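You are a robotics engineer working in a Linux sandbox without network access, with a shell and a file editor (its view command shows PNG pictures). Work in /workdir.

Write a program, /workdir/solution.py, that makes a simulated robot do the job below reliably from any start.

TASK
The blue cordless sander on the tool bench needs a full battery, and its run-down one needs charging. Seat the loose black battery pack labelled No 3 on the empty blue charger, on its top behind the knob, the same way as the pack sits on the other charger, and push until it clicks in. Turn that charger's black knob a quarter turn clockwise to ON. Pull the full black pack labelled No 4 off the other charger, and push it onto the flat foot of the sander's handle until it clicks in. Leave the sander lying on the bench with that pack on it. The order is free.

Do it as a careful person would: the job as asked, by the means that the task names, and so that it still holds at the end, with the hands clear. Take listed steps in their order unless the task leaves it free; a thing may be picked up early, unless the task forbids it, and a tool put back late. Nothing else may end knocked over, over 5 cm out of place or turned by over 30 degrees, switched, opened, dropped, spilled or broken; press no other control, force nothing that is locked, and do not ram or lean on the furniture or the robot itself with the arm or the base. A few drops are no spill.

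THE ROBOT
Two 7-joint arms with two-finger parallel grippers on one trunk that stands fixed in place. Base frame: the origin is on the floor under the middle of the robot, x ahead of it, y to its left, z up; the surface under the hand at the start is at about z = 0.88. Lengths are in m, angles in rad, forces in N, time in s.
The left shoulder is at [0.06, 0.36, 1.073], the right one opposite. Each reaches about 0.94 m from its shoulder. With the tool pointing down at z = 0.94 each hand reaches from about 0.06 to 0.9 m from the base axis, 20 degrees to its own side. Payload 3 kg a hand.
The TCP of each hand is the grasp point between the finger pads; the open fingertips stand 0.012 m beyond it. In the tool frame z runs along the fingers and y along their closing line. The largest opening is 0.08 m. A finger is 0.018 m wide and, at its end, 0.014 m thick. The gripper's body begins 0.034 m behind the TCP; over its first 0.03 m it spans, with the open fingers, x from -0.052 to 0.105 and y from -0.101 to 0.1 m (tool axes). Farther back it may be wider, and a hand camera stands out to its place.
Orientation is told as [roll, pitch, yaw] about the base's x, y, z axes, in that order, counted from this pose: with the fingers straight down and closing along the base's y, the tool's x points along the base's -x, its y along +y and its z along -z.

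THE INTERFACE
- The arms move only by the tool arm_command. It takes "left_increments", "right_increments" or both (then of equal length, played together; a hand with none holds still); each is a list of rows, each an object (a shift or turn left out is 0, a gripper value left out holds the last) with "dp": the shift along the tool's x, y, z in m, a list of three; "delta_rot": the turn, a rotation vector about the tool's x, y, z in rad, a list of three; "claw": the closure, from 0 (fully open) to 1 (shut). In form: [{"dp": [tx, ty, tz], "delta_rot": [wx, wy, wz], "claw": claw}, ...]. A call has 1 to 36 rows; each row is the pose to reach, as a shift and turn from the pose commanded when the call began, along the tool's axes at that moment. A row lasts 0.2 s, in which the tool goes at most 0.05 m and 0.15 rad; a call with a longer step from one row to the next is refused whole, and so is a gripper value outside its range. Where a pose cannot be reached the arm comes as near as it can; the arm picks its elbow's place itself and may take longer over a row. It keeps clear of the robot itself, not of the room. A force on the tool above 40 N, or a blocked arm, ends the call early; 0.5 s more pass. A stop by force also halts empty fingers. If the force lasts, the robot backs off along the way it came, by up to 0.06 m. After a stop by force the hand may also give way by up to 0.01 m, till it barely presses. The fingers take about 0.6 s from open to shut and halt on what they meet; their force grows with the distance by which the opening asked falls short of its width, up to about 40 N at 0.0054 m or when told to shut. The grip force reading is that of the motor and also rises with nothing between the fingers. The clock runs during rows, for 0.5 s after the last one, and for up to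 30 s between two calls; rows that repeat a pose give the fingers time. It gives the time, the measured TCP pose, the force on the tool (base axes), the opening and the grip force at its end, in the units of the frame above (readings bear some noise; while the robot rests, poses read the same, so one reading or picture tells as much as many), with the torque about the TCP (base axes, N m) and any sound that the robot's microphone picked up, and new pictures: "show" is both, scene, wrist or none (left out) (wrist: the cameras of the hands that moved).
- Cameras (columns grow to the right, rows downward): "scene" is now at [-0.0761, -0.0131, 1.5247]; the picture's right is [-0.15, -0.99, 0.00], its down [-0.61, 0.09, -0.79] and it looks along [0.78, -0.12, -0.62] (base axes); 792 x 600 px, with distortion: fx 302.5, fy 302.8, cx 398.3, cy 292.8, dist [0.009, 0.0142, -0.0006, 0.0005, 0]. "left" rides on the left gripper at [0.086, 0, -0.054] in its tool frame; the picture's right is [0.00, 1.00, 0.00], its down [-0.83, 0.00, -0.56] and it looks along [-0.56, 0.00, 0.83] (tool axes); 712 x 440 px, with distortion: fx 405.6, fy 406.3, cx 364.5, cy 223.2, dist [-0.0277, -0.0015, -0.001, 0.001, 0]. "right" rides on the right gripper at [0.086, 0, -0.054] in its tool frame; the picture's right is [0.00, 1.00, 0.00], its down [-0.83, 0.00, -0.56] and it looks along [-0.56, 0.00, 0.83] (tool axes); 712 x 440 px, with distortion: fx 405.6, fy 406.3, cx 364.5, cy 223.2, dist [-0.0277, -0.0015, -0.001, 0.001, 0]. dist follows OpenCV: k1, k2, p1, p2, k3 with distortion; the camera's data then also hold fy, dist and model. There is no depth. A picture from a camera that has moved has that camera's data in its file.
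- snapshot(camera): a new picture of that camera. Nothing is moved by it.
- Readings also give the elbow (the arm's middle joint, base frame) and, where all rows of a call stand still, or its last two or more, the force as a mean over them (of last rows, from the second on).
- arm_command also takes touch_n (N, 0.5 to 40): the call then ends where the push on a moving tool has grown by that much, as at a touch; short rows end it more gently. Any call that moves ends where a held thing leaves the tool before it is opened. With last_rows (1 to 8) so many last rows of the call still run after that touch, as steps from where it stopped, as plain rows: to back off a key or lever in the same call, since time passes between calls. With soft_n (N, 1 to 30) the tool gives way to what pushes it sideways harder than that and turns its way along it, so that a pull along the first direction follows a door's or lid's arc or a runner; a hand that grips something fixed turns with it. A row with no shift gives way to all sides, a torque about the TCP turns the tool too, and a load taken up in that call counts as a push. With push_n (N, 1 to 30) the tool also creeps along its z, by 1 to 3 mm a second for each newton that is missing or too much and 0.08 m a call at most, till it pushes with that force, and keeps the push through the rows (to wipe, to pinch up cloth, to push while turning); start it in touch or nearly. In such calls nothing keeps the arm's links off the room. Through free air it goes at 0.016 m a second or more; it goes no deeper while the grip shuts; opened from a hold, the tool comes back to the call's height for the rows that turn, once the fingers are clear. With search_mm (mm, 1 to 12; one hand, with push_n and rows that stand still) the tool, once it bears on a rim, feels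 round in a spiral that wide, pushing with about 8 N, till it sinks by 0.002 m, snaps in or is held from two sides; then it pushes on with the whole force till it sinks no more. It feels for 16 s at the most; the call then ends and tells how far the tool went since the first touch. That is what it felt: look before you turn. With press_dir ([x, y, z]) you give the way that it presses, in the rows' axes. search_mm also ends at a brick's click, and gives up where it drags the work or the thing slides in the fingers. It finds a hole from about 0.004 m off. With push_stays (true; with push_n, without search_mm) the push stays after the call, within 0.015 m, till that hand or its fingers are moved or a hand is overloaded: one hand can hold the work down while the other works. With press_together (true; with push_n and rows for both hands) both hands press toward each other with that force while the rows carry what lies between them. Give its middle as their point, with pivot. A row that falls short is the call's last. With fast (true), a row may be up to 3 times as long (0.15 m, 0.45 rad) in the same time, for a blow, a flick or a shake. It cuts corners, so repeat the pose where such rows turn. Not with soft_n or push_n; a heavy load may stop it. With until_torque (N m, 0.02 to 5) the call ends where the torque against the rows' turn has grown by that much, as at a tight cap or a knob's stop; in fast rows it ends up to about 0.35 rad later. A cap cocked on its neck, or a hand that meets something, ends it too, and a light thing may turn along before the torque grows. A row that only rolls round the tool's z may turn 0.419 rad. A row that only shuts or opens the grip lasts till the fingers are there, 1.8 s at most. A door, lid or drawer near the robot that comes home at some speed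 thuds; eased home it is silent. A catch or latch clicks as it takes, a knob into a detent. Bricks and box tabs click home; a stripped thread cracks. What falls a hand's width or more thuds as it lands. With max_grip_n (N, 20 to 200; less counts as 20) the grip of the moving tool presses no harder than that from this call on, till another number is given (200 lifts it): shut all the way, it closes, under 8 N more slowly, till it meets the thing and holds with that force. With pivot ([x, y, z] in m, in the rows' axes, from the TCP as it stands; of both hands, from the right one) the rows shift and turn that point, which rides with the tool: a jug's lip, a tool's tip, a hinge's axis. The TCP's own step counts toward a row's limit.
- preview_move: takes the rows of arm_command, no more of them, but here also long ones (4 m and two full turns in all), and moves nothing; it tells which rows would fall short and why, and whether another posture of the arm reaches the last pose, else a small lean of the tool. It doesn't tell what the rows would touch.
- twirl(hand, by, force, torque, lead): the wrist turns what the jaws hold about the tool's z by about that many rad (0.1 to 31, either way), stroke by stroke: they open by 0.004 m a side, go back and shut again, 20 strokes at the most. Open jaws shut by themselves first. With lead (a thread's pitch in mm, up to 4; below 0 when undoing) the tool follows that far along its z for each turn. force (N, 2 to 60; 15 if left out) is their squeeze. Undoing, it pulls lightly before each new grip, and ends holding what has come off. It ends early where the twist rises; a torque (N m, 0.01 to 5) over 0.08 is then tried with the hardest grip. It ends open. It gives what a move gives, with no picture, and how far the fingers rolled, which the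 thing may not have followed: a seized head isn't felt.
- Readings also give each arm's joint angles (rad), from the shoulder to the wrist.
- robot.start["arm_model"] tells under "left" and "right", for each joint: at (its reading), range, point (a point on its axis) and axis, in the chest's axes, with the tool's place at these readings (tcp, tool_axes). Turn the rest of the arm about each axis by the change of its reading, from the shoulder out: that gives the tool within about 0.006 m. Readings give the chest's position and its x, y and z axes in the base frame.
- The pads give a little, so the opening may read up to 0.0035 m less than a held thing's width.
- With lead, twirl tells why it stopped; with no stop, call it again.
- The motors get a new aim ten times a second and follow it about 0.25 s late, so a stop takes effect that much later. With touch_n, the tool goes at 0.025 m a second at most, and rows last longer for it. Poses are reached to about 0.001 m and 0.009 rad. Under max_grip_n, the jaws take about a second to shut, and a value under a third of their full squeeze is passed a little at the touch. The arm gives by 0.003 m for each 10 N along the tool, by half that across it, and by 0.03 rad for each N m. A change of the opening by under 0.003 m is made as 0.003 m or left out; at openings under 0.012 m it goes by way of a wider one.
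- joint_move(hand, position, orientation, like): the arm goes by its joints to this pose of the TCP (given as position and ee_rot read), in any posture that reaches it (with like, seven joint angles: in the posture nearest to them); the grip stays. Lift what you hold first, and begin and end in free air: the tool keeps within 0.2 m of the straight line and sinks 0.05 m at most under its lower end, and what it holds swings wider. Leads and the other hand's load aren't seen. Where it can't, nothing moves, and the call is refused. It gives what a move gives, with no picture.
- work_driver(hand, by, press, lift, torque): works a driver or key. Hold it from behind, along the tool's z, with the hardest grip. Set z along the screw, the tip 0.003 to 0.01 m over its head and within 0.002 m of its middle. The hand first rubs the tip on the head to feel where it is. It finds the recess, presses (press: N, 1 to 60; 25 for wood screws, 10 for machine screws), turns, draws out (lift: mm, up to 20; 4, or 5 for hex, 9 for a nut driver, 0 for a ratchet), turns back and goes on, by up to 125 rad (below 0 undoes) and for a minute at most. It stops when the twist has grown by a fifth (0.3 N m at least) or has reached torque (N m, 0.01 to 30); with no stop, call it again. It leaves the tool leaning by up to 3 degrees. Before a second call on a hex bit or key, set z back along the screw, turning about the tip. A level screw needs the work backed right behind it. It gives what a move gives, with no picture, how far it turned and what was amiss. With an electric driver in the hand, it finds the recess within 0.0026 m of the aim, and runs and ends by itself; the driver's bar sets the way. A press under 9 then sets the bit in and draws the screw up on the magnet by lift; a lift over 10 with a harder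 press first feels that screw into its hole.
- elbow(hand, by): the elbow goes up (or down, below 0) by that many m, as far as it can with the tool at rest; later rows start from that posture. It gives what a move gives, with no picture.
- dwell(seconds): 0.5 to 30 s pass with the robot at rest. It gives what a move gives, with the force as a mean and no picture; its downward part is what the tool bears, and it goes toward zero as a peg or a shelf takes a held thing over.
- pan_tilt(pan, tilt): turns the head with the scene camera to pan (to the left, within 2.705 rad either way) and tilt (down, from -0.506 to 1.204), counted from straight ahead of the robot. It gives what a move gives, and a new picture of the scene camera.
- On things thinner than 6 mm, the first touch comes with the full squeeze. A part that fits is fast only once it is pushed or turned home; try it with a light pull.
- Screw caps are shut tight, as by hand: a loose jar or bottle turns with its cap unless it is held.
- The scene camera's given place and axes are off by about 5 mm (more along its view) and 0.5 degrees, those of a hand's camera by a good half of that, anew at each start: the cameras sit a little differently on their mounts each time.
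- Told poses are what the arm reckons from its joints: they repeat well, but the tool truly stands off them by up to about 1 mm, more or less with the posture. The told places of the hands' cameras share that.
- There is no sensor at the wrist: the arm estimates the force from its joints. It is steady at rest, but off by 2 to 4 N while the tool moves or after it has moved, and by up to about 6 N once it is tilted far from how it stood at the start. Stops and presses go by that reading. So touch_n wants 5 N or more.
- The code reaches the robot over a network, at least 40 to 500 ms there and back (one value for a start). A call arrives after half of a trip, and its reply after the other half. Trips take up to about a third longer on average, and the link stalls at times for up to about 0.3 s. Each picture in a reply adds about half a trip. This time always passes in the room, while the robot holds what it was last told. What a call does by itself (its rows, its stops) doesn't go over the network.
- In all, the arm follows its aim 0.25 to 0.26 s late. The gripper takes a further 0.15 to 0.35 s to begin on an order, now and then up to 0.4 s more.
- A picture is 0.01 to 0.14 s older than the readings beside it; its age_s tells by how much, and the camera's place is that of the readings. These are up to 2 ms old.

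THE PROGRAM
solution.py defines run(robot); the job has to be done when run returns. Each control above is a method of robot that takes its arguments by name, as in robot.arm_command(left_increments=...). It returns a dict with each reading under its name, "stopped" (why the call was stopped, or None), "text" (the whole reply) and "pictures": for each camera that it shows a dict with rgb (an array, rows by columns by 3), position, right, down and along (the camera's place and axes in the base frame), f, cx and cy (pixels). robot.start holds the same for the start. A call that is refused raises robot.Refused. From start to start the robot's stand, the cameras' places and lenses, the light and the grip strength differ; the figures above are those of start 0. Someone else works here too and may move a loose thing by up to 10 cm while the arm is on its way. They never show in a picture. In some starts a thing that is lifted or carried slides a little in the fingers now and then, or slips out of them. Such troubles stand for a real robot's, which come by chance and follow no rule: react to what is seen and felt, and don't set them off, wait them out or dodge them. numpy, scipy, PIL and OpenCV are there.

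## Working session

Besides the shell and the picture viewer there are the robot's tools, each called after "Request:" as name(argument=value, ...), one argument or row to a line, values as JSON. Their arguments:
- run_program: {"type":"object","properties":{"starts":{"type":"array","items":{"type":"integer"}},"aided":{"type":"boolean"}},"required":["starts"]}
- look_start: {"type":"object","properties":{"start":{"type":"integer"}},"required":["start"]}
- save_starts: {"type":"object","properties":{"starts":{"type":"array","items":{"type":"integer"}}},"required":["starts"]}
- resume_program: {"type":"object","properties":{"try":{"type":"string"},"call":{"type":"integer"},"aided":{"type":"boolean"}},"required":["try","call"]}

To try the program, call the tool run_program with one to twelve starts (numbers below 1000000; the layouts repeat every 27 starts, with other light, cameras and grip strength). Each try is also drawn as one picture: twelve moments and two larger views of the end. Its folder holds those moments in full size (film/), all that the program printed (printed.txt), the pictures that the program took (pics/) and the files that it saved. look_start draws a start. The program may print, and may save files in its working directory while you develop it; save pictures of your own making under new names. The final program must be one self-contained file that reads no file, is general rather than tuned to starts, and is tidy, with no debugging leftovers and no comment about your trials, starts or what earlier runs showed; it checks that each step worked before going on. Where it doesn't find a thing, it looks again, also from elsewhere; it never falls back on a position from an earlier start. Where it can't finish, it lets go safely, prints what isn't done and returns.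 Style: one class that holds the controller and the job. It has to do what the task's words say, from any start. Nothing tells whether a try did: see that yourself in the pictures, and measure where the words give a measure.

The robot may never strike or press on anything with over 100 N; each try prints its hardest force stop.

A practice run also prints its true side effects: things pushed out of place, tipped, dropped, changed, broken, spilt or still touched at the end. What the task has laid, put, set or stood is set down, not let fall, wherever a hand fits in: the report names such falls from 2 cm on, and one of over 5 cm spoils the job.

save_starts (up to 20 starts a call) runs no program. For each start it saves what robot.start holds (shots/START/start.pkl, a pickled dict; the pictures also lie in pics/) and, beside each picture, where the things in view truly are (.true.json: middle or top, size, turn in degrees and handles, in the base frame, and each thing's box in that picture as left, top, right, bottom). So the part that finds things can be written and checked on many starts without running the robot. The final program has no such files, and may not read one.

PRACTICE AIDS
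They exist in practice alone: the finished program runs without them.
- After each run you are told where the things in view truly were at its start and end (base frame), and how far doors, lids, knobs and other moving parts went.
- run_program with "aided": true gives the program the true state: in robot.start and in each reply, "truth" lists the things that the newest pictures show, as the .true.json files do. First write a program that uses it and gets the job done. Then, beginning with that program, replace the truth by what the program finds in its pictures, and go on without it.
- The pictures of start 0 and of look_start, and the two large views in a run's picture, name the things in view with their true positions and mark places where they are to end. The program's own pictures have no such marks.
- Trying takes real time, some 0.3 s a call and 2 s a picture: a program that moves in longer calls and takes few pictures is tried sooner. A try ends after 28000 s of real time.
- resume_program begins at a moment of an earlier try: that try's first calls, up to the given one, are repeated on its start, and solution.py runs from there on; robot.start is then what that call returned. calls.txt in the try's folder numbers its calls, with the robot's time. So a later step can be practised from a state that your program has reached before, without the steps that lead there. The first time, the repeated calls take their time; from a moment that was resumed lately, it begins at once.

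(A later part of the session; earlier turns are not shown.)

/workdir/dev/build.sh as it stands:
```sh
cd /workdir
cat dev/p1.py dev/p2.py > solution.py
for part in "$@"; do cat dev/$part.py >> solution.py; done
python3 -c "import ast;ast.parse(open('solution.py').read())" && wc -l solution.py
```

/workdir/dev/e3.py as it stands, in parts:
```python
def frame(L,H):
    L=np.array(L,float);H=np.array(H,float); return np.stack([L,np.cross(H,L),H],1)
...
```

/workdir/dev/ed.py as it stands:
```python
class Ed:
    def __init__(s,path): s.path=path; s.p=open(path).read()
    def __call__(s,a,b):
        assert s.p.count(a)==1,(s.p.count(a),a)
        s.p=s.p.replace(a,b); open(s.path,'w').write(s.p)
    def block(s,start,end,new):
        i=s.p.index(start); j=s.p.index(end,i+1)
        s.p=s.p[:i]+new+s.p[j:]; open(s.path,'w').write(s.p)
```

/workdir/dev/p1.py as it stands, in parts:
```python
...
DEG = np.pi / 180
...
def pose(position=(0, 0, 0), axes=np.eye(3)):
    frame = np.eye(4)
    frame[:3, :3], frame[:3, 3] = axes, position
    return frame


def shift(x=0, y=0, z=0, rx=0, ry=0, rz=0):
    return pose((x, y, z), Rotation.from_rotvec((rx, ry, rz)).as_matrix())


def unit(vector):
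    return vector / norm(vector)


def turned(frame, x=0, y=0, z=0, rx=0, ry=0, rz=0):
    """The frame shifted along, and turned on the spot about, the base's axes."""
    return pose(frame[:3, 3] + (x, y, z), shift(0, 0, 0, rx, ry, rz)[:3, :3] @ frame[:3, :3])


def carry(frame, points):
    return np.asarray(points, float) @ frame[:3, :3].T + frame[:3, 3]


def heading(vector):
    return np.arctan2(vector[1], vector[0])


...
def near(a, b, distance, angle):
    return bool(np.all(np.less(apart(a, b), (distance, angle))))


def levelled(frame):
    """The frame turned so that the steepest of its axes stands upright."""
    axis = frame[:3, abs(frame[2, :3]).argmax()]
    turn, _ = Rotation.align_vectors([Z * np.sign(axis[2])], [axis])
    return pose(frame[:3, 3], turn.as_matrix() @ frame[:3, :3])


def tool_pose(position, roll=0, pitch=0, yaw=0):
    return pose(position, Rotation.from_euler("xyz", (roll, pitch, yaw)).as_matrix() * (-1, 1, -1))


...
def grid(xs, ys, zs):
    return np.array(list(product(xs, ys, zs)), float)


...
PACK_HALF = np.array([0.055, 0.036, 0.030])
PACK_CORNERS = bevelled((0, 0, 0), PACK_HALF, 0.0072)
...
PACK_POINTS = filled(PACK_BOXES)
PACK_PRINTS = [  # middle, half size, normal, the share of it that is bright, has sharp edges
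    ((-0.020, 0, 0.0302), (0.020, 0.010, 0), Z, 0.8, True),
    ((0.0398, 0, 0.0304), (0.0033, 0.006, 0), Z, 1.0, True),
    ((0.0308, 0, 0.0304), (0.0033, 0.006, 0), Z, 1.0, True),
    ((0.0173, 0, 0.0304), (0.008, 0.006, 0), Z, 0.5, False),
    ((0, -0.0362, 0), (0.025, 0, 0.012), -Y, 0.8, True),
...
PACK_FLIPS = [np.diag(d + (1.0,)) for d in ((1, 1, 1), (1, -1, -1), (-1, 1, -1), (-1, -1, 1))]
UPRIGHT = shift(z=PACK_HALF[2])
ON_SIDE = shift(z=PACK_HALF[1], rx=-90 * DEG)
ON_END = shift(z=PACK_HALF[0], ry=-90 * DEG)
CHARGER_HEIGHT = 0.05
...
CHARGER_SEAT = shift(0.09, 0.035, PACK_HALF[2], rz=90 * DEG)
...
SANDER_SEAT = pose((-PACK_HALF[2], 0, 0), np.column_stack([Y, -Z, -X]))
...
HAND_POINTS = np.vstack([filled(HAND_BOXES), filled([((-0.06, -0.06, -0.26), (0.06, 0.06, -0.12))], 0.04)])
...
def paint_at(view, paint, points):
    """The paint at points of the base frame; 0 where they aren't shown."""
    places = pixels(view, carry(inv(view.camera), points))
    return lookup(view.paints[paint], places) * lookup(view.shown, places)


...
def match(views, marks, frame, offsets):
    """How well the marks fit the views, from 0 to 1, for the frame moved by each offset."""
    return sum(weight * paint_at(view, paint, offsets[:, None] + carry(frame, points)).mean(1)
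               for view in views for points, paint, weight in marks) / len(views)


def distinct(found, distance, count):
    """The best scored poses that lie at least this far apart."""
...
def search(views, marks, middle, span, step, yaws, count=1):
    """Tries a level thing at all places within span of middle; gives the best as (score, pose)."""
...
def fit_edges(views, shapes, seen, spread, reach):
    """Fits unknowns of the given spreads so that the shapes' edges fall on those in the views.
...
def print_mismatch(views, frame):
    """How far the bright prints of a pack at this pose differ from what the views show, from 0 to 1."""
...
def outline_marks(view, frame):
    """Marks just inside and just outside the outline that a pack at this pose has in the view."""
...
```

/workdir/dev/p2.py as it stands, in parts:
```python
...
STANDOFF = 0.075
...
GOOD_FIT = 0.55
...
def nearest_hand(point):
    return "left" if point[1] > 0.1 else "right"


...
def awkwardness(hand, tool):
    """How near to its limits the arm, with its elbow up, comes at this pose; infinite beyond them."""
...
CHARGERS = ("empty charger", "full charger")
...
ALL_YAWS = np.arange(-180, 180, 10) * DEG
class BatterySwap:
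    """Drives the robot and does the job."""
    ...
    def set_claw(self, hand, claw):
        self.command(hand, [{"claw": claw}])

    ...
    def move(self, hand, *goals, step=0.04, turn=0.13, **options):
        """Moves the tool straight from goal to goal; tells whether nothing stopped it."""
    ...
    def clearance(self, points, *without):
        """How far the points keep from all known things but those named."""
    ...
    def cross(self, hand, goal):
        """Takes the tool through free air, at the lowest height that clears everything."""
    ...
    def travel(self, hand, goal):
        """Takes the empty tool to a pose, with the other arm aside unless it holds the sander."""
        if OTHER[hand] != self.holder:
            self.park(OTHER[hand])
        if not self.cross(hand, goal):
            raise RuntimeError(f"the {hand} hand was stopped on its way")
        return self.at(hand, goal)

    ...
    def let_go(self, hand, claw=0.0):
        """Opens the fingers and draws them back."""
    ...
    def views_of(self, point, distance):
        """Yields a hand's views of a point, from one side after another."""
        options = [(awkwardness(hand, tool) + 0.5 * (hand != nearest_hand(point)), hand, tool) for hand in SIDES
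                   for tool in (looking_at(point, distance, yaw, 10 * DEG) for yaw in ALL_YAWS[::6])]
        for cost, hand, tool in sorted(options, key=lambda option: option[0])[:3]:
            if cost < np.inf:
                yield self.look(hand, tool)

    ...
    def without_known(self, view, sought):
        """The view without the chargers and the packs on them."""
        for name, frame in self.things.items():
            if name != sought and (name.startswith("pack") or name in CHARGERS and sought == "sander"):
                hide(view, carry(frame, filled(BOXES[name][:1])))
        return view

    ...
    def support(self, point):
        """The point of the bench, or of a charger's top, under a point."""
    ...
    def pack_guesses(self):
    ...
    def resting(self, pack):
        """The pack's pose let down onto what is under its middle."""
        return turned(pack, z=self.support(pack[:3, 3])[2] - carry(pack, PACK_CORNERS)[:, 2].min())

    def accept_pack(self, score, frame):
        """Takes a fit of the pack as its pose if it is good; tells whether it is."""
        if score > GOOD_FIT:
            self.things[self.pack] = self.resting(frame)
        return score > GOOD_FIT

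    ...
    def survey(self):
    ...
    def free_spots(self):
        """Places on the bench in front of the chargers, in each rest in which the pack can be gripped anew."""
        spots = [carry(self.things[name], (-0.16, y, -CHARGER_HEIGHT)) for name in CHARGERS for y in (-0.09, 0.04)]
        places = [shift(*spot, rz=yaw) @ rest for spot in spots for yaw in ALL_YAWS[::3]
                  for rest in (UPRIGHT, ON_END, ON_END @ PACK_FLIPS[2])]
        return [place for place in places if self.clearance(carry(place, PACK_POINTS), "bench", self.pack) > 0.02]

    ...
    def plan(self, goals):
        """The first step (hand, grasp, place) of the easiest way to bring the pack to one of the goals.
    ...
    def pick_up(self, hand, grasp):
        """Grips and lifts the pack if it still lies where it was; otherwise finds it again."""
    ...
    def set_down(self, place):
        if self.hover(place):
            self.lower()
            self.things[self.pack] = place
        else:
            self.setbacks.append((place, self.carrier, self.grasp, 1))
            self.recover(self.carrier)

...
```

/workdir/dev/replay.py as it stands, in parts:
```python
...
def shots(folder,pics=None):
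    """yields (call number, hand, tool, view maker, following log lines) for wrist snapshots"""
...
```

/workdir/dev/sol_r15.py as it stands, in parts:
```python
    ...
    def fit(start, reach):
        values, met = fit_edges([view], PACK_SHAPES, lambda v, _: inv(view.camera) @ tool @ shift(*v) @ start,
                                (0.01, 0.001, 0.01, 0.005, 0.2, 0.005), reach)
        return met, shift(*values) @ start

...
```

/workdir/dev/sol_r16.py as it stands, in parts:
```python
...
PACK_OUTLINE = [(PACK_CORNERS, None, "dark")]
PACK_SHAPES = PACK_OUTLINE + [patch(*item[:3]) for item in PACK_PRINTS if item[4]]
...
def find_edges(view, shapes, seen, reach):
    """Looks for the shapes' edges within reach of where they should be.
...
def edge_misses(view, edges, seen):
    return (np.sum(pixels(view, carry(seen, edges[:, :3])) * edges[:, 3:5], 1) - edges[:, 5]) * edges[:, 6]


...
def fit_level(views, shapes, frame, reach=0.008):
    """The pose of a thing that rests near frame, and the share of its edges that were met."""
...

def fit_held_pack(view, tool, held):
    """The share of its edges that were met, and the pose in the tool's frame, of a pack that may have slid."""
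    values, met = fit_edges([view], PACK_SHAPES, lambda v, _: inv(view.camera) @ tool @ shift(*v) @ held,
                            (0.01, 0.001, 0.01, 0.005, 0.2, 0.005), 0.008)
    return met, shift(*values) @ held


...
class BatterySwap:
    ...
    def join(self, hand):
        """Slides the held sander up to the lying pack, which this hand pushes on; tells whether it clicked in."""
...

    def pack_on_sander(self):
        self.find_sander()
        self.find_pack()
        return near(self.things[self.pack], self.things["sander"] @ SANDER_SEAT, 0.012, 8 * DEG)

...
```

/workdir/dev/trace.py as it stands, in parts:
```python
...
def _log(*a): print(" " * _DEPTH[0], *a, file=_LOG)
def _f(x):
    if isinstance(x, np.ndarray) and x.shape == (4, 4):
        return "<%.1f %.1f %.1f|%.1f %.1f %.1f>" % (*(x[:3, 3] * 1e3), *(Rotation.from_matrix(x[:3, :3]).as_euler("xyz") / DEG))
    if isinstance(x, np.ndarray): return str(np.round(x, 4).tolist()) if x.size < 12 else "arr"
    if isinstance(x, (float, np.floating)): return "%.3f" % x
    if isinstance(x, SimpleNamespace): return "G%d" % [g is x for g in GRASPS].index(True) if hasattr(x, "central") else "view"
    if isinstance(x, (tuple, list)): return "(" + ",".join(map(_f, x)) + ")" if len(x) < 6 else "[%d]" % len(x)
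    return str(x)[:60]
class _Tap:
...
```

View /workdir/pics/m.png

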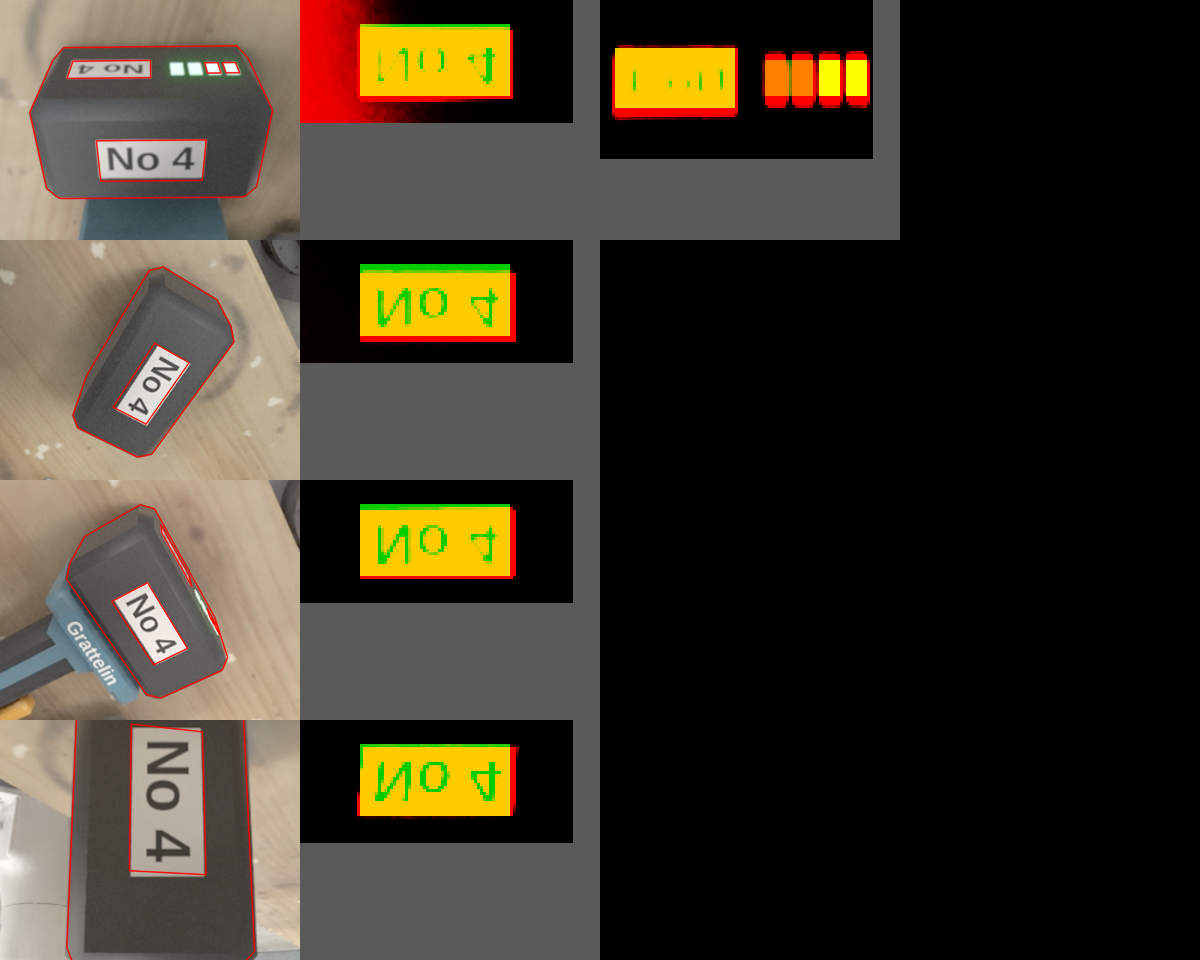

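```bash
cd /workdir; cat > dev/t14.py <<'E'
from replay import *
import pickle
items=pickle.load(open('data/packset.pkl','rb'))
cache=[]
for folder in sorted({i[0] for i in items}):
    want={n:(c,fr) for f,n,c,fr in items if f==folder}
    for n,f,tool,make,lines in shots(folder):
        if n in want: 
            v=make(); v.paints={k:v.paints[k].astype(np.float16) for k in ('light','dark','black','grey','coloured')}; v.shown=v.shown.astype(np.uint8)
            cache.append((folder,n,f,*want[n],v))
pickle.dump(cache,open('/tmp/packviews.pkl','wb'))
E
python3 dev/t14.py; cat >> dev/replay.py <<'E'
def packviews():
    import pickle
    for it in pickle.load(open('/tmp/packviews.pkl','rb')):
        v=SimpleNamespace(**vars(it[-1])); v.paints={k:a.astype(np.float32) for k,a in v.paints.items()}; v.shown=v.shown.astype(np.float32); yield (*it[:-1],v)
E
cat > dev/t15.py <<'E'
from replay import *
res={}
for folder,n,f,c,fr,v in packviews():
    g,met=fit_level([v],PACK_OUTLINE,fr,0.004)
    if met<0.8 or v.camera[2,2]>-0.5: continue
    seen=inv(v.camera)@g
    for k,sh in enumerate(PACK_SHAPES[1:]):
        e=find_edges(v,[sh],seen,0.003)
        if len(e)<8: continue
        mid=sh[0].mean(0); half=sh[0].max(0)-mid; ax=[i for i in range(3) if half[i]>0]
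        def r(p):
            e2=e.copy()
            for j,i in enumerate(ax): e2[:,i]=mid[i]+p[j]+(e[:,i]-mid[i])*(1+p[2+j]/half[i])
            return np.r_[edge_misses(v,e2,seen)*np.sqrt(e[:,7]),0.01*p]
        res.setdefault((k,c,int(abs(fr[2,:3]).argmax())),[]).append(least_squares(r,np.zeros(4),loss='soft_l1',f_scale=0.0003).x*1e3)
for k in sorted(res): print(k,len(res[k]),np.median(res[k],0).round(2),np.std(res[k],0).round(2))
E
python3 dev/t15.py
```

```text
(0, '>find_pack', 0) 1 [-0.43 -0.22  1.21  0.44] [0. 0. 0. 0.]
(0, '>find_pack', 1) 9 [-0.44  2.76  0.89  1.75] [0.17 0.7  0.14 0.27]
(0, '>find_pack', 2) 42 [-0.37 -0.08  0.63  0.55] [0.58 0.16 0.22 0.15]
(0, '>line_up', 1) 19 [-0.38  1.29  0.59  1.03] [0.09 0.31 0.09 0.17]
(0, '>pick_up', 2) 56 [ 0.18 -0.03  0.36  0.25] [0.8  0.09 0.14 0.07]
(1, '>find_pack', 2) 22 [-0.86  0.48  0.1   0.52] [0.79 0.35 0.05 0.1 ]
(1, '>pick_up', 2) 56 [0.2  0.01 0.06 0.25] [0.86 0.08 0.11 0.06]
(2, '>find_pack', 2) 22 [-0.89  0.39  0.01  0.52] [0.74 0.31 0.04 0.1 ]
(2, '>pick_up', 2) 56 [ 0.02 -0.01  0.09  0.25] [0.89 0.08 0.09 0.06]
(3, '>find_pack', 1) 18 [-0.06  1.76  0.72 -0.45] [0.26 0.86 0.14 0.12]
(3, '>line_up', 1) 19 [-0.05  1.73  0.51 -0.51] [0.05 0.15 0.07 0.07]
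(3, '>pick_up', 1) 1 [-0.35  1.81  0.43 -0.7 ] [0. 0. 0. 0.]
(4, '>find_pack', 0) 5 [ 0.05 -0.41  0.56  0.29] [0.13 0.09 0.21 0.09]
(4, '>pick_up', 0) 1 [ 0.09 -0.47  0.19  0.08] [0. 0. 0. 0.]
```

```bash
cd /workdir; python3 - <<'E'
import sys; sys.path.insert(0,'dev')
from ed import Ed
e=Ed('dev/p1.py')
e.block('''PACK_PRINTS = [''','''PACK_OUTLINE''','''PACK_PRINTS = [  # middle, half size, normal, the least share of it that is bright, has sharp edges
    ((-0.020, 0, 0.0306), (0.0203, 0.0102, 0), Z, 0.5, True),
    ((0.0398, 0, 0.0308), (0.0033, 0.006, 0), Z, 0.5, True),
    ((0.0308, 0, 0.0308), (0.0033, 0.006, 0), Z, 0.5, True),
    ((0.0173, 0, 0.0308), (0.008, 0.006, 0), Z, 0.0, False),
    ((0, -0.0364, 0.0018), (0.0253, 0, 0.0113), -Y, 0.5, True),
    ((0, 0.036, 0.001), (0.020, 0, 0.008), Y, 0.2, False),
    ((0.0555, 0, -0.0094), (0, 0.0253, 0.0092), X, 0.5, True),
]
''')
e.block('''def print_mismatch(''','''def outline_marks(''','''def print_mismatch(views, frame):
    """The share of a pack's faces at this pose where the views lack a print, or show one that shouldn't be there."""
    wrong, count = 0.0, 0.0
    for view, axis, sign in product(views, range(3), (-1, 1)):
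        normal = sign * np.eye(3)[axis]
        facing = frame[:3, :3] @ normal @ unit(view.camera[:3, 3] - carry(frame, normal * PACK_HALF))
        points = grid(*([sign * half] if i == axis else np.arange(0.01 - half, half - 0.009, 0.002)
                        for i, half in enumerate(PACK_HALF)))
        light = paint_at(view, "light", carry(frame, points))
        points, light = points[light > 1], light[light > 1]
        outside = [(abs(points - middle) - half).max(1) for middle, half, *_ in PACK_PRINTS]
        plain = np.min(outside, 0) > 0.003
        if facing > 0.2 and plain.sum() > 30:
            bright = light > np.median(light[plain]) + 0.5
            lacking = [(gap < 0.001).sum() - bright[gap < 0.001].sum() / item[3]
                       for gap, item in zip(outside, PACK_PRINTS) if item[3]]
            wrong += facing * (bright[plain].sum() + np.maximum(lacking, 0).sum())
            count += facing * len(points)
    return wrong / count if count else 1.0


''')
E
sh dev/build.sh trace; cat > dev/t12.py <<'E'
from replay import *
res=[]
for folder,n,f,c,fr,v in packviews():
    g,met=fit_level([v],PACK_SHAPES,fr); up=int(abs(fr[2,:3]).argmax())
    res.append((c,up,folder[5:],n,met,[print_mismatch([v],g@fl) for fl in PACK_FLIPS],v.camera[2,2]))
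for key in sorted({r[:2] for r in res}):
    rs=[r for r in res if r[:2]==key]; met=np.array([r[4] for r in rs]); mm=np.array([r[5] for r in rs])
    print(key,len(rs),'met',np.percentile(met,[0,10,50]).round(2),'mm',np.percentile(mm[:,0],[50,90,100]).round(2),'margin',np.percentile(mm[:,1:].min(1)-mm[:,0],[0,10,50]).round(3),'score',np.percentile(met-2*mm[:,0],[0,10,50]).round(2))
for r in sorted(res,key=lambda r:r[4]-2*r[5][0])[:8]: print(r[:4],round(r[4],2),np.round(r[5],2),round(r[6],2))
for r in res:
    if r[:2]==('>find_pack',1): print(r[2:4],np.round(r[5],2))
E
python3 dev/t12.py
```

```text
1270 solution.py
('>find_pack', 0) 5 met [0.91 0.91 0.98] mm [0. 0. 0.] margin [0.209 0.222 0.243] score [0.9  0.91 0.98]
('>find_pack', 1) 18 met [0.67 0.82 0.99] mm [0.   0.01 0.01] margin [0.    0.    0.046] score [0.67 0.81 0.97]
('>find_pack', 2) 42 met [0.82 0.84 0.89] mm [0. 0. 0.] margin [0.038 0.045 0.078] score [0.82 0.84 0.89]
('>line_up', 1) 19 met [0.97 0.97 0.98] mm [0.   0.   0.01] margin [0.046 0.047 0.051] score [0.95 0.97 0.98]
('>pick_up', 0) 19 met [0.77 0.8  0.83] mm [0. 0. 0.] margin [0. 0. 0.] score [0.77 0.8  0.83]
('>pick_up', 1) 1 met [0.94 0.94 0.94] mm [0.06 0.06 0.06] margin [-0.061 -0.061 -0.061] score [0.82 0.82 0.82]
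('>pick_up', 2) 59 met [0.87 0.88 0.99] mm [0. 0. 0.] margin [0.039 0.041 0.064] score [0.87 0.88 0.99]
('>find_pack', 1, 'r15/s3', 194) 0.67 [0.   0.06 0.   0.06] -0.91
('>find_pack', 1, 'r15/s1', 197) 0.7 [0.   0.06 0.   0.06] -0.91
('>pick_up', 0, 'r16/s15', 123) 0.77 [0.   0.06 0.   0.06] -0.18
('>pick_up', 0, 'r16/s7', 123) 0.8 [0.   0.06 0.   0.06] -0.19
('>pick_up', 0, 'r16/s5', 122) 0.8 [0.   0.06 0.   0.06] -0.19
('>pick_up', 0, 'r15/s0', 124) 0.8 [0.   0.06 0.   0.06] -0.2
('>pick_up', 0, 'r16/s14', 138) 0.8 [0.   0.06 0.   0.06] -0.19
('>pick_up', 0, 'r15/s2', 125) 0.82 [0.   0.07 0.   0.07] -0.19
('r15/s0', 188) [0.01 0.14 0.1  0.06]
('r15/s1', 197) [0.   0.06 0.   0.06]
('r15/s2', 185) [0.01 0.13 0.09 0.06]
('r15/s3', 194) [0.   0.06 0.   0.06]
('r16/s10', 184) [0.   0.06 0.   0.06]
('r16/s11', 179) [0.01 0.14 0.1  0.06]
('r16/s12', 182) [0.01 0.13 0.08 0.05]
('r16/s13', 194) [0.   0.06 0.   0.06]
('r16/s14', 201) [0.01 0.13 0.09 0.06]
('r16/s15', 141) [0.   0.06 0.   0.06]
('r16/s15', 433) [0.01 0.13 0.08 0.06]
('r16/s4', 163) [0.   0.1  0.06 0.04]
('r16/s5', 185) [0.01 0.13 0.09 0.06]
('r16/s6', 182) [0.01 0.13 0.09 0.06]
('r16/s7', 182) [0.   0.06 0.   0.06]
('r16/s8', 149) [0.   0.04 0.09 0.14]
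('r16/s8', 212) [0.   0.12 0.08 0.05]
('r16/s9', 244) [0.   0.06 0.   0.06]
```

```bash
cd /workdir; python3 - <<'E'
import sys; sys.path.insert(0,'dev')
from ed import Ed
e=Ed('dev/p1.py')
e('''met - 2 * print_mismatch''','''met - 4 * print_mismatch''')
E
sh dev/build.sh trace; cat > dev/ev.py <<'E'
"""short event list per run: python3 dev/ev.py 016"""
import sys,re,glob
for f in sorted(glob.glob('/workdir/runs/%s_start*/log.txt'%sys.argv[1]),key=lambda f:int(f.split('start')[1].split('/')[0])):
    out=[]; L=open(f).read().split('\n')
    for i,l in enumerate(L):
        s=l.strip()
        if s.startswith('>pick_up'): out.append(s.split()[1].replace('left,G','l').replace('right,G','r'))
        elif s.startswith('=well_held False'):
            m=re.search(r'\(([\d.]+)',L[i-1]) if 'fit_held' in L[i-1] else None
            out.append('SLID(%s)'%m[1][:4] if m else 'GONE')
        elif s.startswith('=pick_up False'): out.append('x')
        elif 'STOP' in s and not ('TOUCH' in s or 'torque grew' in s or 'left the tool' in s): out.append('STOP%s[%s]'%(s.split()[0],s.split('STOP')[1].split('):')[-1][:45]))
        elif s.startswith('>find_pack') and i>60 and 'pack_on_sander' not in ''.join(L[i-9:i]): 
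            t=[re.findall(r'Tb\(.*?\)',x) for x in L[i:i+8]]; t=sum(t,[]); out.append('find'+(t[0][2:] if t else ''))
        elif s.startswith('>press'): out.append('P')
        elif s.startswith('=press False'): out.append('noclick')
        elif s.startswith('>switch_on'): out.append('| knob |')
        elif s.startswith('=knob_angle') : out.append('k%.0f'%(float(s.split('(')[1].split(',')[0])*57.3))
        elif s.startswith('>hold_sander'): out.append('| hold')
        elif s.startswith('=refit_sander False'): out.append('nofit')
        elif s.startswith('=join'): out.append('join'+s.split()[1][0])
        elif s.startswith('>drag'): out.append('DRAG')
        elif s.startswith('>find_lean'): out.append('LEAN')
        elif s.startswith('EXC') and (not out or not out[-1].startswith('EXC')): out.append('EXC[%s]'%s.split('(',1)[1][:50])
        elif ' join ' in s[:12]: out.append('JOINT')
    print(f.split('/')[-2][4:],' '.join(out)[:int(sys.argv[2]) if len(sys.argv)>2 else 420])
E
python3 dev/ev.py 016
```

```text
1270 solution.py
start4 r2 P | knob | k44 k-44 l20 r5 l29 | hold joinF | hold nofit joinF | hold joinF | hold joinF EXC['the pack does not hold on the sander')] | hold joinF | hold joinF | hold joinF | hold joinF EXC['the pack does not hold on the sander')] | hold joinF | hold joinF | hold joinF | hold joinF EXC['the pack does not hold on the sander')]
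start5 r2 P | knob | k46 k-44 l20 r5 l29 | hold P joinT
start6 r2 P | knob | k46 k-44 l20 r5 l29 | hold P joinT
start7 r2 P | knob | k44 k-44 l20 r5 l29 | hold P joinT
start8 r2 P | knob | k44 k-42 l20 r5 GONE find(379 -98 910 y-65 t0) r5 r29 find GONE find(397 -88 916 y-88 t90) l44 | hold P joinT
start9 r2 SLID(1.00) find x r2 P | knob | k46 k-44 l20 r5 GONE find(392 -154 910 y-102 t0) l20 r5 r29 GONE find(396 -150 935 y-163 t90) r7 r29 | hold joinF | hold joinF | hold joinF | hold joinF EXC['the pack does not hold on the sander')] | hold joinF | hold joinF | hold joinF | hold joinF EXC['the pack does not hold on the sander')] | hold joinF | hold joinF | hold joinF | hold P joinT EXC['the pack does not hold on the s
start10 r2 P | knob | k46 k-44 l20 r5 l29 | hold P joinT
start11 r2 P | knob | k48 k-46 l20 r5 l29 | hold P joinT
start12 r2 P | knob | k44 k-44 l20 r5 l29 | hold P joinT
start13 r2 P | knob | k44 k-44 l20 r5 l29 | hold nofit P joinT
start14 r2 P | knob | k46 k-42 l20 r5 SLID(1.00) find x r5 l29 | hold P joinT
start15 r2 P | knob | k44 k-42 l20 r5 l29 SLID(0.53) find(376 -197 916 y-151 t90) | hold joinF | hold joinF | hold joinF | hold joinF EXC['the pack does not hold on the sander')] | hold joinF | hold joinF | hold joinF | hold joinF EXC['the pack does not hold on the sander')] | hold joinF | hold joinF | hold P joinT
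```

```bash
cd /workdir; python3 - <<'E'
import sys; sys.path.insert(0,'dev')
from ed import Ed
e=Ed('dev/p1.py')
e.block('''def fit_level(''','''def print_mismatch(''','''def fit_pose(views, shapes, frame, reach=0.008, leaning=False):
    """The pose of a thing that rests near frame, and the share of its edges that were met.

    Unless it may be leaning, it keeps its tilt and about its height.
    """
    def place(v):
        return turned(frame, *v[:3], *(v[4:] if leaning else (0, 0)), v[3])

    spread = (0.02, 0.02, 0.02, 0.2, 0.2, 0.2) if leaning else (0.02, 0.02, 0.001, 0.2)
    values, met = fit_edges(views, shapes, lambda v, view: inv(view.camera) @ place(v), spread, reach)
    return place(values), met


''')
e.block('''def search_pack(''','''    frame, _ = fit_level(views, PACK_OUTLINE''','''def match_outline(views, frame, offsets):
    """The best score, and the pose with it, of a pack's outline when the frame is moved by each offset."""
    scores = sum(match([view], outline_marks(view, frame), frame, offsets) for view in views) / len(views)
    return scores.max(), turned(frame, *offsets[scores.argmax()])


def search_pack(views, middles, count):
    """Tries the pack's outline in each of its rests around points of what it may rest on."""
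    offsets = grid(*[np.arange(-0.035, 0.04, 0.01)] * 2, [0])
    middles = [middle for middle in middles
               if max(paint_at(view, "black", middle + offsets + 0.035 * Z).mean() for view in views) > 0.2]
    found = []
    for rest in (UPRIGHT, ON_SIDE, ON_END):
        frames = [shift(*middle, rz=yaw) @ rest for middle in middles for yaw in np.arange(0, 180, 15) * DEG]
        found += distinct([match_outline(views, frame, offsets) for frame in frames], 0.025, count)
    return sorted(found, key=lambda item: -item[0])


def search_leaning_pack(views, middle, count):
    """Tries the pack's outline in all orientations around a point."""
    offsets = grid(*[np.arange(-0.024, 0.03, 0.012)] * 2, np.arange(-0.024, 0.05, 0.012))
    turns = Rotation.from_euler("xyz", grid(range(0, 180, 18), range(-81, 90, 18), range(0, 180, 18)) * DEG)
    found = [match_outline(views, pose(middle, axes), offsets) for axes in turns.as_matrix()]
    return sorted(found, key=lambda item: -item[0])[:count]


def fit_pack(views, rough, leaning=False):
    """A score, and the pose of a pack that rests near rough."""
    frame, met = fit_pose(views, PACK_SHAPES, rough, leaning=leaning)
    return met - 4 * print_mismatch(views, frame), frame


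def identify_pack(views, rough, leaning=False):
    """Like fit_pack where only the outline is known: the prints have to tell which way round the pack lies."""
''')
e('''    frame, _ = fit_level(views, PACK_OUTLINE, rough, 0.012)''','''    frame, _ = fit_pose(views, PACK_OUTLINE, rough, 0.012, leaning)''')
e('''fit_pack(views, frame @ PACK_FLIPS[best])''','''fit_pack(views, frame @ PACK_FLIPS[best], leaning)''')
e=Ed('dev/p2.py')
e('''fit_level([view]''','''fit_pose([view]''')
e.block('''    def accept_pack(''','''    def survey(self):''','''    def accept_pack(self, *fits):
        """Takes the best of these fits of the pack as its pose if it is good; tells whether it is."""
        score, frame = max(fits, key=lambda fit: fit[0], default=(0, None))
        if score > GOOD_FIT:
            settled = self.resting(levelled(frame))
            self.things[self.pack] = settled if near(settled, frame, 0.01, 3 * DEG) else frame
        return score > GOOD_FIT

    def find_pack_near(self, point):
        """Looks for the pack as it was expected, then lying flat anywhere near the point, then leaning."""
        expected = [self.resting(levelled(frame)) for name, frame in self.things.items() if name == self.pack]
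        middles = [self.support(point + offset) for offset in grid(*[np.arange(-0.14, 0.15, 0.07)] * 2, [0])]
        views = []
        for view in self.views_of(self.support(point) + 0.03 * Z, 0.28):
            views.append(self.without_known(view, self.pack))
            if self.accept_pack(*(fit_pack([view], frame) for frame in expected)) or self.accept_pack(
                    *(identify_pack([view], frame) for _, frame in search_pack([view], middles, 2)[:4])):
                return True
        for _, rough in distinct(search_pack(views, middles, 2), 0.05, 2) if views else ():
            found = search_leaning_pack(views, rough[:3, 3], 6)
            if self.accept_pack(*(identify_pack(views, frame, leaning=True) for _, frame in found)):
                return True
        return False

    def find_pack(self):
        if not any(self.find_pack_near(guess) for guess in self.pack_guesses()):
            raise RuntimeError(f"{self.pack} is not to be seen")

''')
e('''if not self.accept_pack(score, seen):''','''if not self.accept_pack((score, seen)):''')
e('''if not self.accept_pack(*fit_pack([view], pack)):''','''if not self.accept_pack(fit_pack([view], pack)):''')
e('''        """The first step (hand, grasp, place) of the easiest way to bring the pack to one of the goals.
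''','''        """The first step (hand, grasp, place) of the easiest way to bring the pack to one of the goals, or None.
''')
e('''                raise RuntimeError(f"no grip brings {self.pack} from where it lies to its place")
''','''                return None
''')
e('''    # ------------------------------------------------------------ handling the sander''','''    def drag_pack(self):
        """Draws a pack that can't be gripped where it lies into the open, with the fingertips on its top."""
        pack = self.things[self.pack]
        hand = nearest_hand(pack[:3, 3])
        least = min(0.003, self.clearance(carry(pack, PACK_POINTS), "bench", self.pack) - 0.003)
        top = np.array([*pack[:2, 3], carry(pack, PACK_CORNERS)[:, 2].max() + 0.012])
        ways = [(spot - pack[:3, 3]) * (1, 1, 0) * part for spot in self.spots() for part in (0.25, 0.5, 0.75, 1)]
        tools = sorted((tool_pose(top, yaw=yaw) for yaw in ALL_YAWS[::3]), key=lambda tool: awkwardness(hand, tool))
        for way, tool in product(sorted(ways, key=norm), tools[:6]):
            points = np.vstack([carry(pack, PACK_POINTS), carry(tool, HAND_POINTS)])
            end = self.resting(levelled(turned(pack, *way)))
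            if all(self.clearance(points + way * part, "bench", self.pack) > least for part in np.linspace(0, 1, 12)) \\
                    and self.clearance(carry(end, PACK_POINTS), "bench", self.pack) > 0.03:
                self.set_claw(hand, 1.0)
                self.travel(hand, turned(tool, z=0.03))
                self.move(hand, turned(tool, z=-0.04), step=0.003, touch_n=8)
                self.move(hand, turned(self.tool(hand), *way), step=0.005, push_n=12)
                self.move(hand, turned(self.tool(hand), z=STANDOFF), step=0.02)
                self.set_claw(hand, 0.0)
                self.things[self.pack] = end
                return self.find_pack()
        raise RuntimeError(f"{self.pack} can't be gripped where it lies")

    def take_towards(self, goals):
        """Picks the pack up for the next step of its way to one of the goals; gives that step's place, or None."""
        step = self.plan(goals)
        if step is None:
            return self.drag_pack()
        return step[2] if self.pick_up(*step[:2]) else None

    # ------------------------------------------------------------ handling the sander''')
e.block('''    def free_spots(self):''','''        return [place for place in places if''','''    def spots(self):
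        """Points of the bench in front of the chargers."""
        return [carry(self.things[name], (-0.16, y, -CHARGER_HEIGHT)) for name in CHARGERS for y in (-0.09, 0.04)]

    def free_places(self):
        """Poses of the pack at the free spots, in each rest in which it can be gripped anew."""
        places = [shift(*spot, rz=yaw) @ rest for spot in self.spots() for yaw in ALL_YAWS[::3]
                  for rest in (UPRIGHT, ON_END, ON_END @ PACK_FLIPS[2])]
''')
e('''*self.free_spots()''','''*self.free_places()''')
e('''            hand, grasp, place = self.plan([(0, seat)])
            if self.pick_up(hand, grasp):
                if place is not seat:
                    self.set_down(place)
                elif self.seat(seat):
                    return
''','''            place = self.take_towards([(0, seat)])
            if place is seat:
                if self.seat(seat):
                    return
            elif place is not None:
                self.set_down(place)
''')
e('''            hand, grasp, place = self.plan(goals)
            if self.pick_up(hand, grasp):
                self.set_down(place)
''','''            place = self.take_towards(goals)
            if place is not None:
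                self.set_down(place)
''')
e('''self.things["sander"] @ SANDER_SEAT, 0.012, 8 * DEG)''','''self.things["sander"] @ SANDER_SEAT, 0.02, 10 * DEG)''')
e('''            if self.home is not None and not near(self.things["sander"], self.home, 0.025, 10 * DEG):
''','''            if self.home is not None and not self.sander_at_home():
''')
e('''                self.home = self.things["sander"]
''','''                if self.home is None or not self.sander_at_home():
                    self.home = self.things["sander"]
''')
e('''    def fit_sander(self):''','''    def sander_at_home(self):
        return near(self.things["sander"], self.home, 0.025, 10 * DEG)

    def fit_sander(self):''')
e=Ed('dev/trace.py')
e('''"search", "fit_level"):
    if _n != "fit_level": _wrap''','''"search", "search_leaning_pack"):
    _wrap''')
e('''put_down free_hands''','''put_down drag_pack free_hands''')
E
cat > dev/x3.py <<'E'


# ================================================================ DEV: staged bad landings of pack 3
def _staged(robot):
    job = BatterySwap(robot)
    job.survey(); job.find_pack()
    ch = job.things["empty charger"]
    layout = int(round((ch[1, 3] + 0.065) / 0.05))
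    scenes = [[(-0.048, 0.07, 0), (-0.085, 0.035, 90), (0.0, 0.012, 90)],
              [(0.05, 0.155, 10), (0.06, 0.118, 90), (-0.03, -0.02, 45)],
              [(0.06, -0.047, 0), (-0.043, 0.06, 80), (0.01, 0.075, 20)]][layout]
    seat = ch @ CHARGER_SEAT
    spot = [p for p in job.free_places() if p[2, 2] > 0.9 and abs(p[1, 3] - ch[1, 3] + 0.09) < 0.01 and abs(heading(p[:3, 0])) > 3]
    for x, y, yaw in scenes:
        _log("SCENE", x, y, yaw)
        try:
            while job.take_towards([(0, seat)]) is None: pass
            hand = job.carrier
            place = ch @ shift(x, y, 0.03, rz=yaw * DEG)
            if awkwardness(hand, place @ inv(job.held)) > awkwardness(hand, place @ PACK_FLIPS[3] @ inv(job.held)): place = place @ PACK_FLIPS[3]
            while job.clearance(carry(turned(place, z=-0.002), PACK_POINTS), job.pack) > 0.002: place = turned(place, z=-0.002)
            while job.clearance(carry(place, PACK_POINTS), job.pack) < 0.002: place = turned(place, z=0.002)
            job.cross(hand, turned(place, z=0.03) @ inv(job.held)); job.move(hand, place @ inv(job.held), step=0.005)
            job.things[job.pack] = place; job.let_go(hand)
            _log("RELEASED", _f(place))
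            job.find_pack()
            for _ in range(6):
                p = job.take_towards([(0, spot[0])])
                if p is not None:
                    job.set_down(p)
                    if p is spot[0]: _log("RECOVERED"); break
        except RuntimeError as e:
            _log("FAILED", e); return
def run(robot):
    try: _staged(_Tap(robot))
    except Exception:
        _log(_tb.format_exc()); print(_tb.format_exc().strip().split("\n")[-1])
E
sh dev/build.sh trace; sed -i 's/fit_level/fit_pose/g' dev/t*.py; cat > dev/t16.py <<'E'
from replay import *
import time
k=0; worst=[]
for folder,n,f,c,fr,v in packviews():
    if c!='>find_pack': continue
    k+=1
    if k%2: continue
    z=fr[2,3]-abs(fr[2,:3])@PACK_HALF
    middles=[np.array([*fr[:2,3]+o[:2],z]) for o in grid(*[np.arange(-0.14,0.15,0.07)]*2,[0])+(0.02,-0.015,0)]
    t=time.time(); fits=[identify_pack([v],g) for _,g in search_pack([v],middles,2)[:4]]
    good=[s for s,g in fits if near(g,fr,0.008,0.15)]; bad=[s for s,g in fits if not near(g,fr,0.008,0.15)]
    worst.append((round(max(good,default=-1),2),round(max(bad,default=-1),2)))
print([(float(a),float(b)) for a,b in worst], time.time()-t)
E
python3 dev/t16.py
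```

```text
1331 solution.py
[(0.87, 0.02), (0.89, -0.0), (0.93, 0.21), (0.89, 0.02), (0.89, 0.0), (0.98, -0.0), (0.98, 0.11), (0.95, 0.21), (0.97, 0.16), (0.84, 0.26), (-1.0, 0.0), (0.89, -0.0), (0.87, 0.0), (0.83, -0.0), (0.84, 0.07), (1.0, 0.32), (0.0, 0.15), (0.88, 0.03), (0.95, 0.16), (0.82, -0.0), (0.95, -0.0), (0.87, 0.27), (0.95, 0.27), (0.97, -0.0), (0.9, 0.15), (0.81, 0.0), (0.0, -0.0), (0.88, -0.0), (-1.0, -0.0), (0.93, 0.16), (0.87, -0.0), (-1.0, -0.0)] 1.1128349304199219
```

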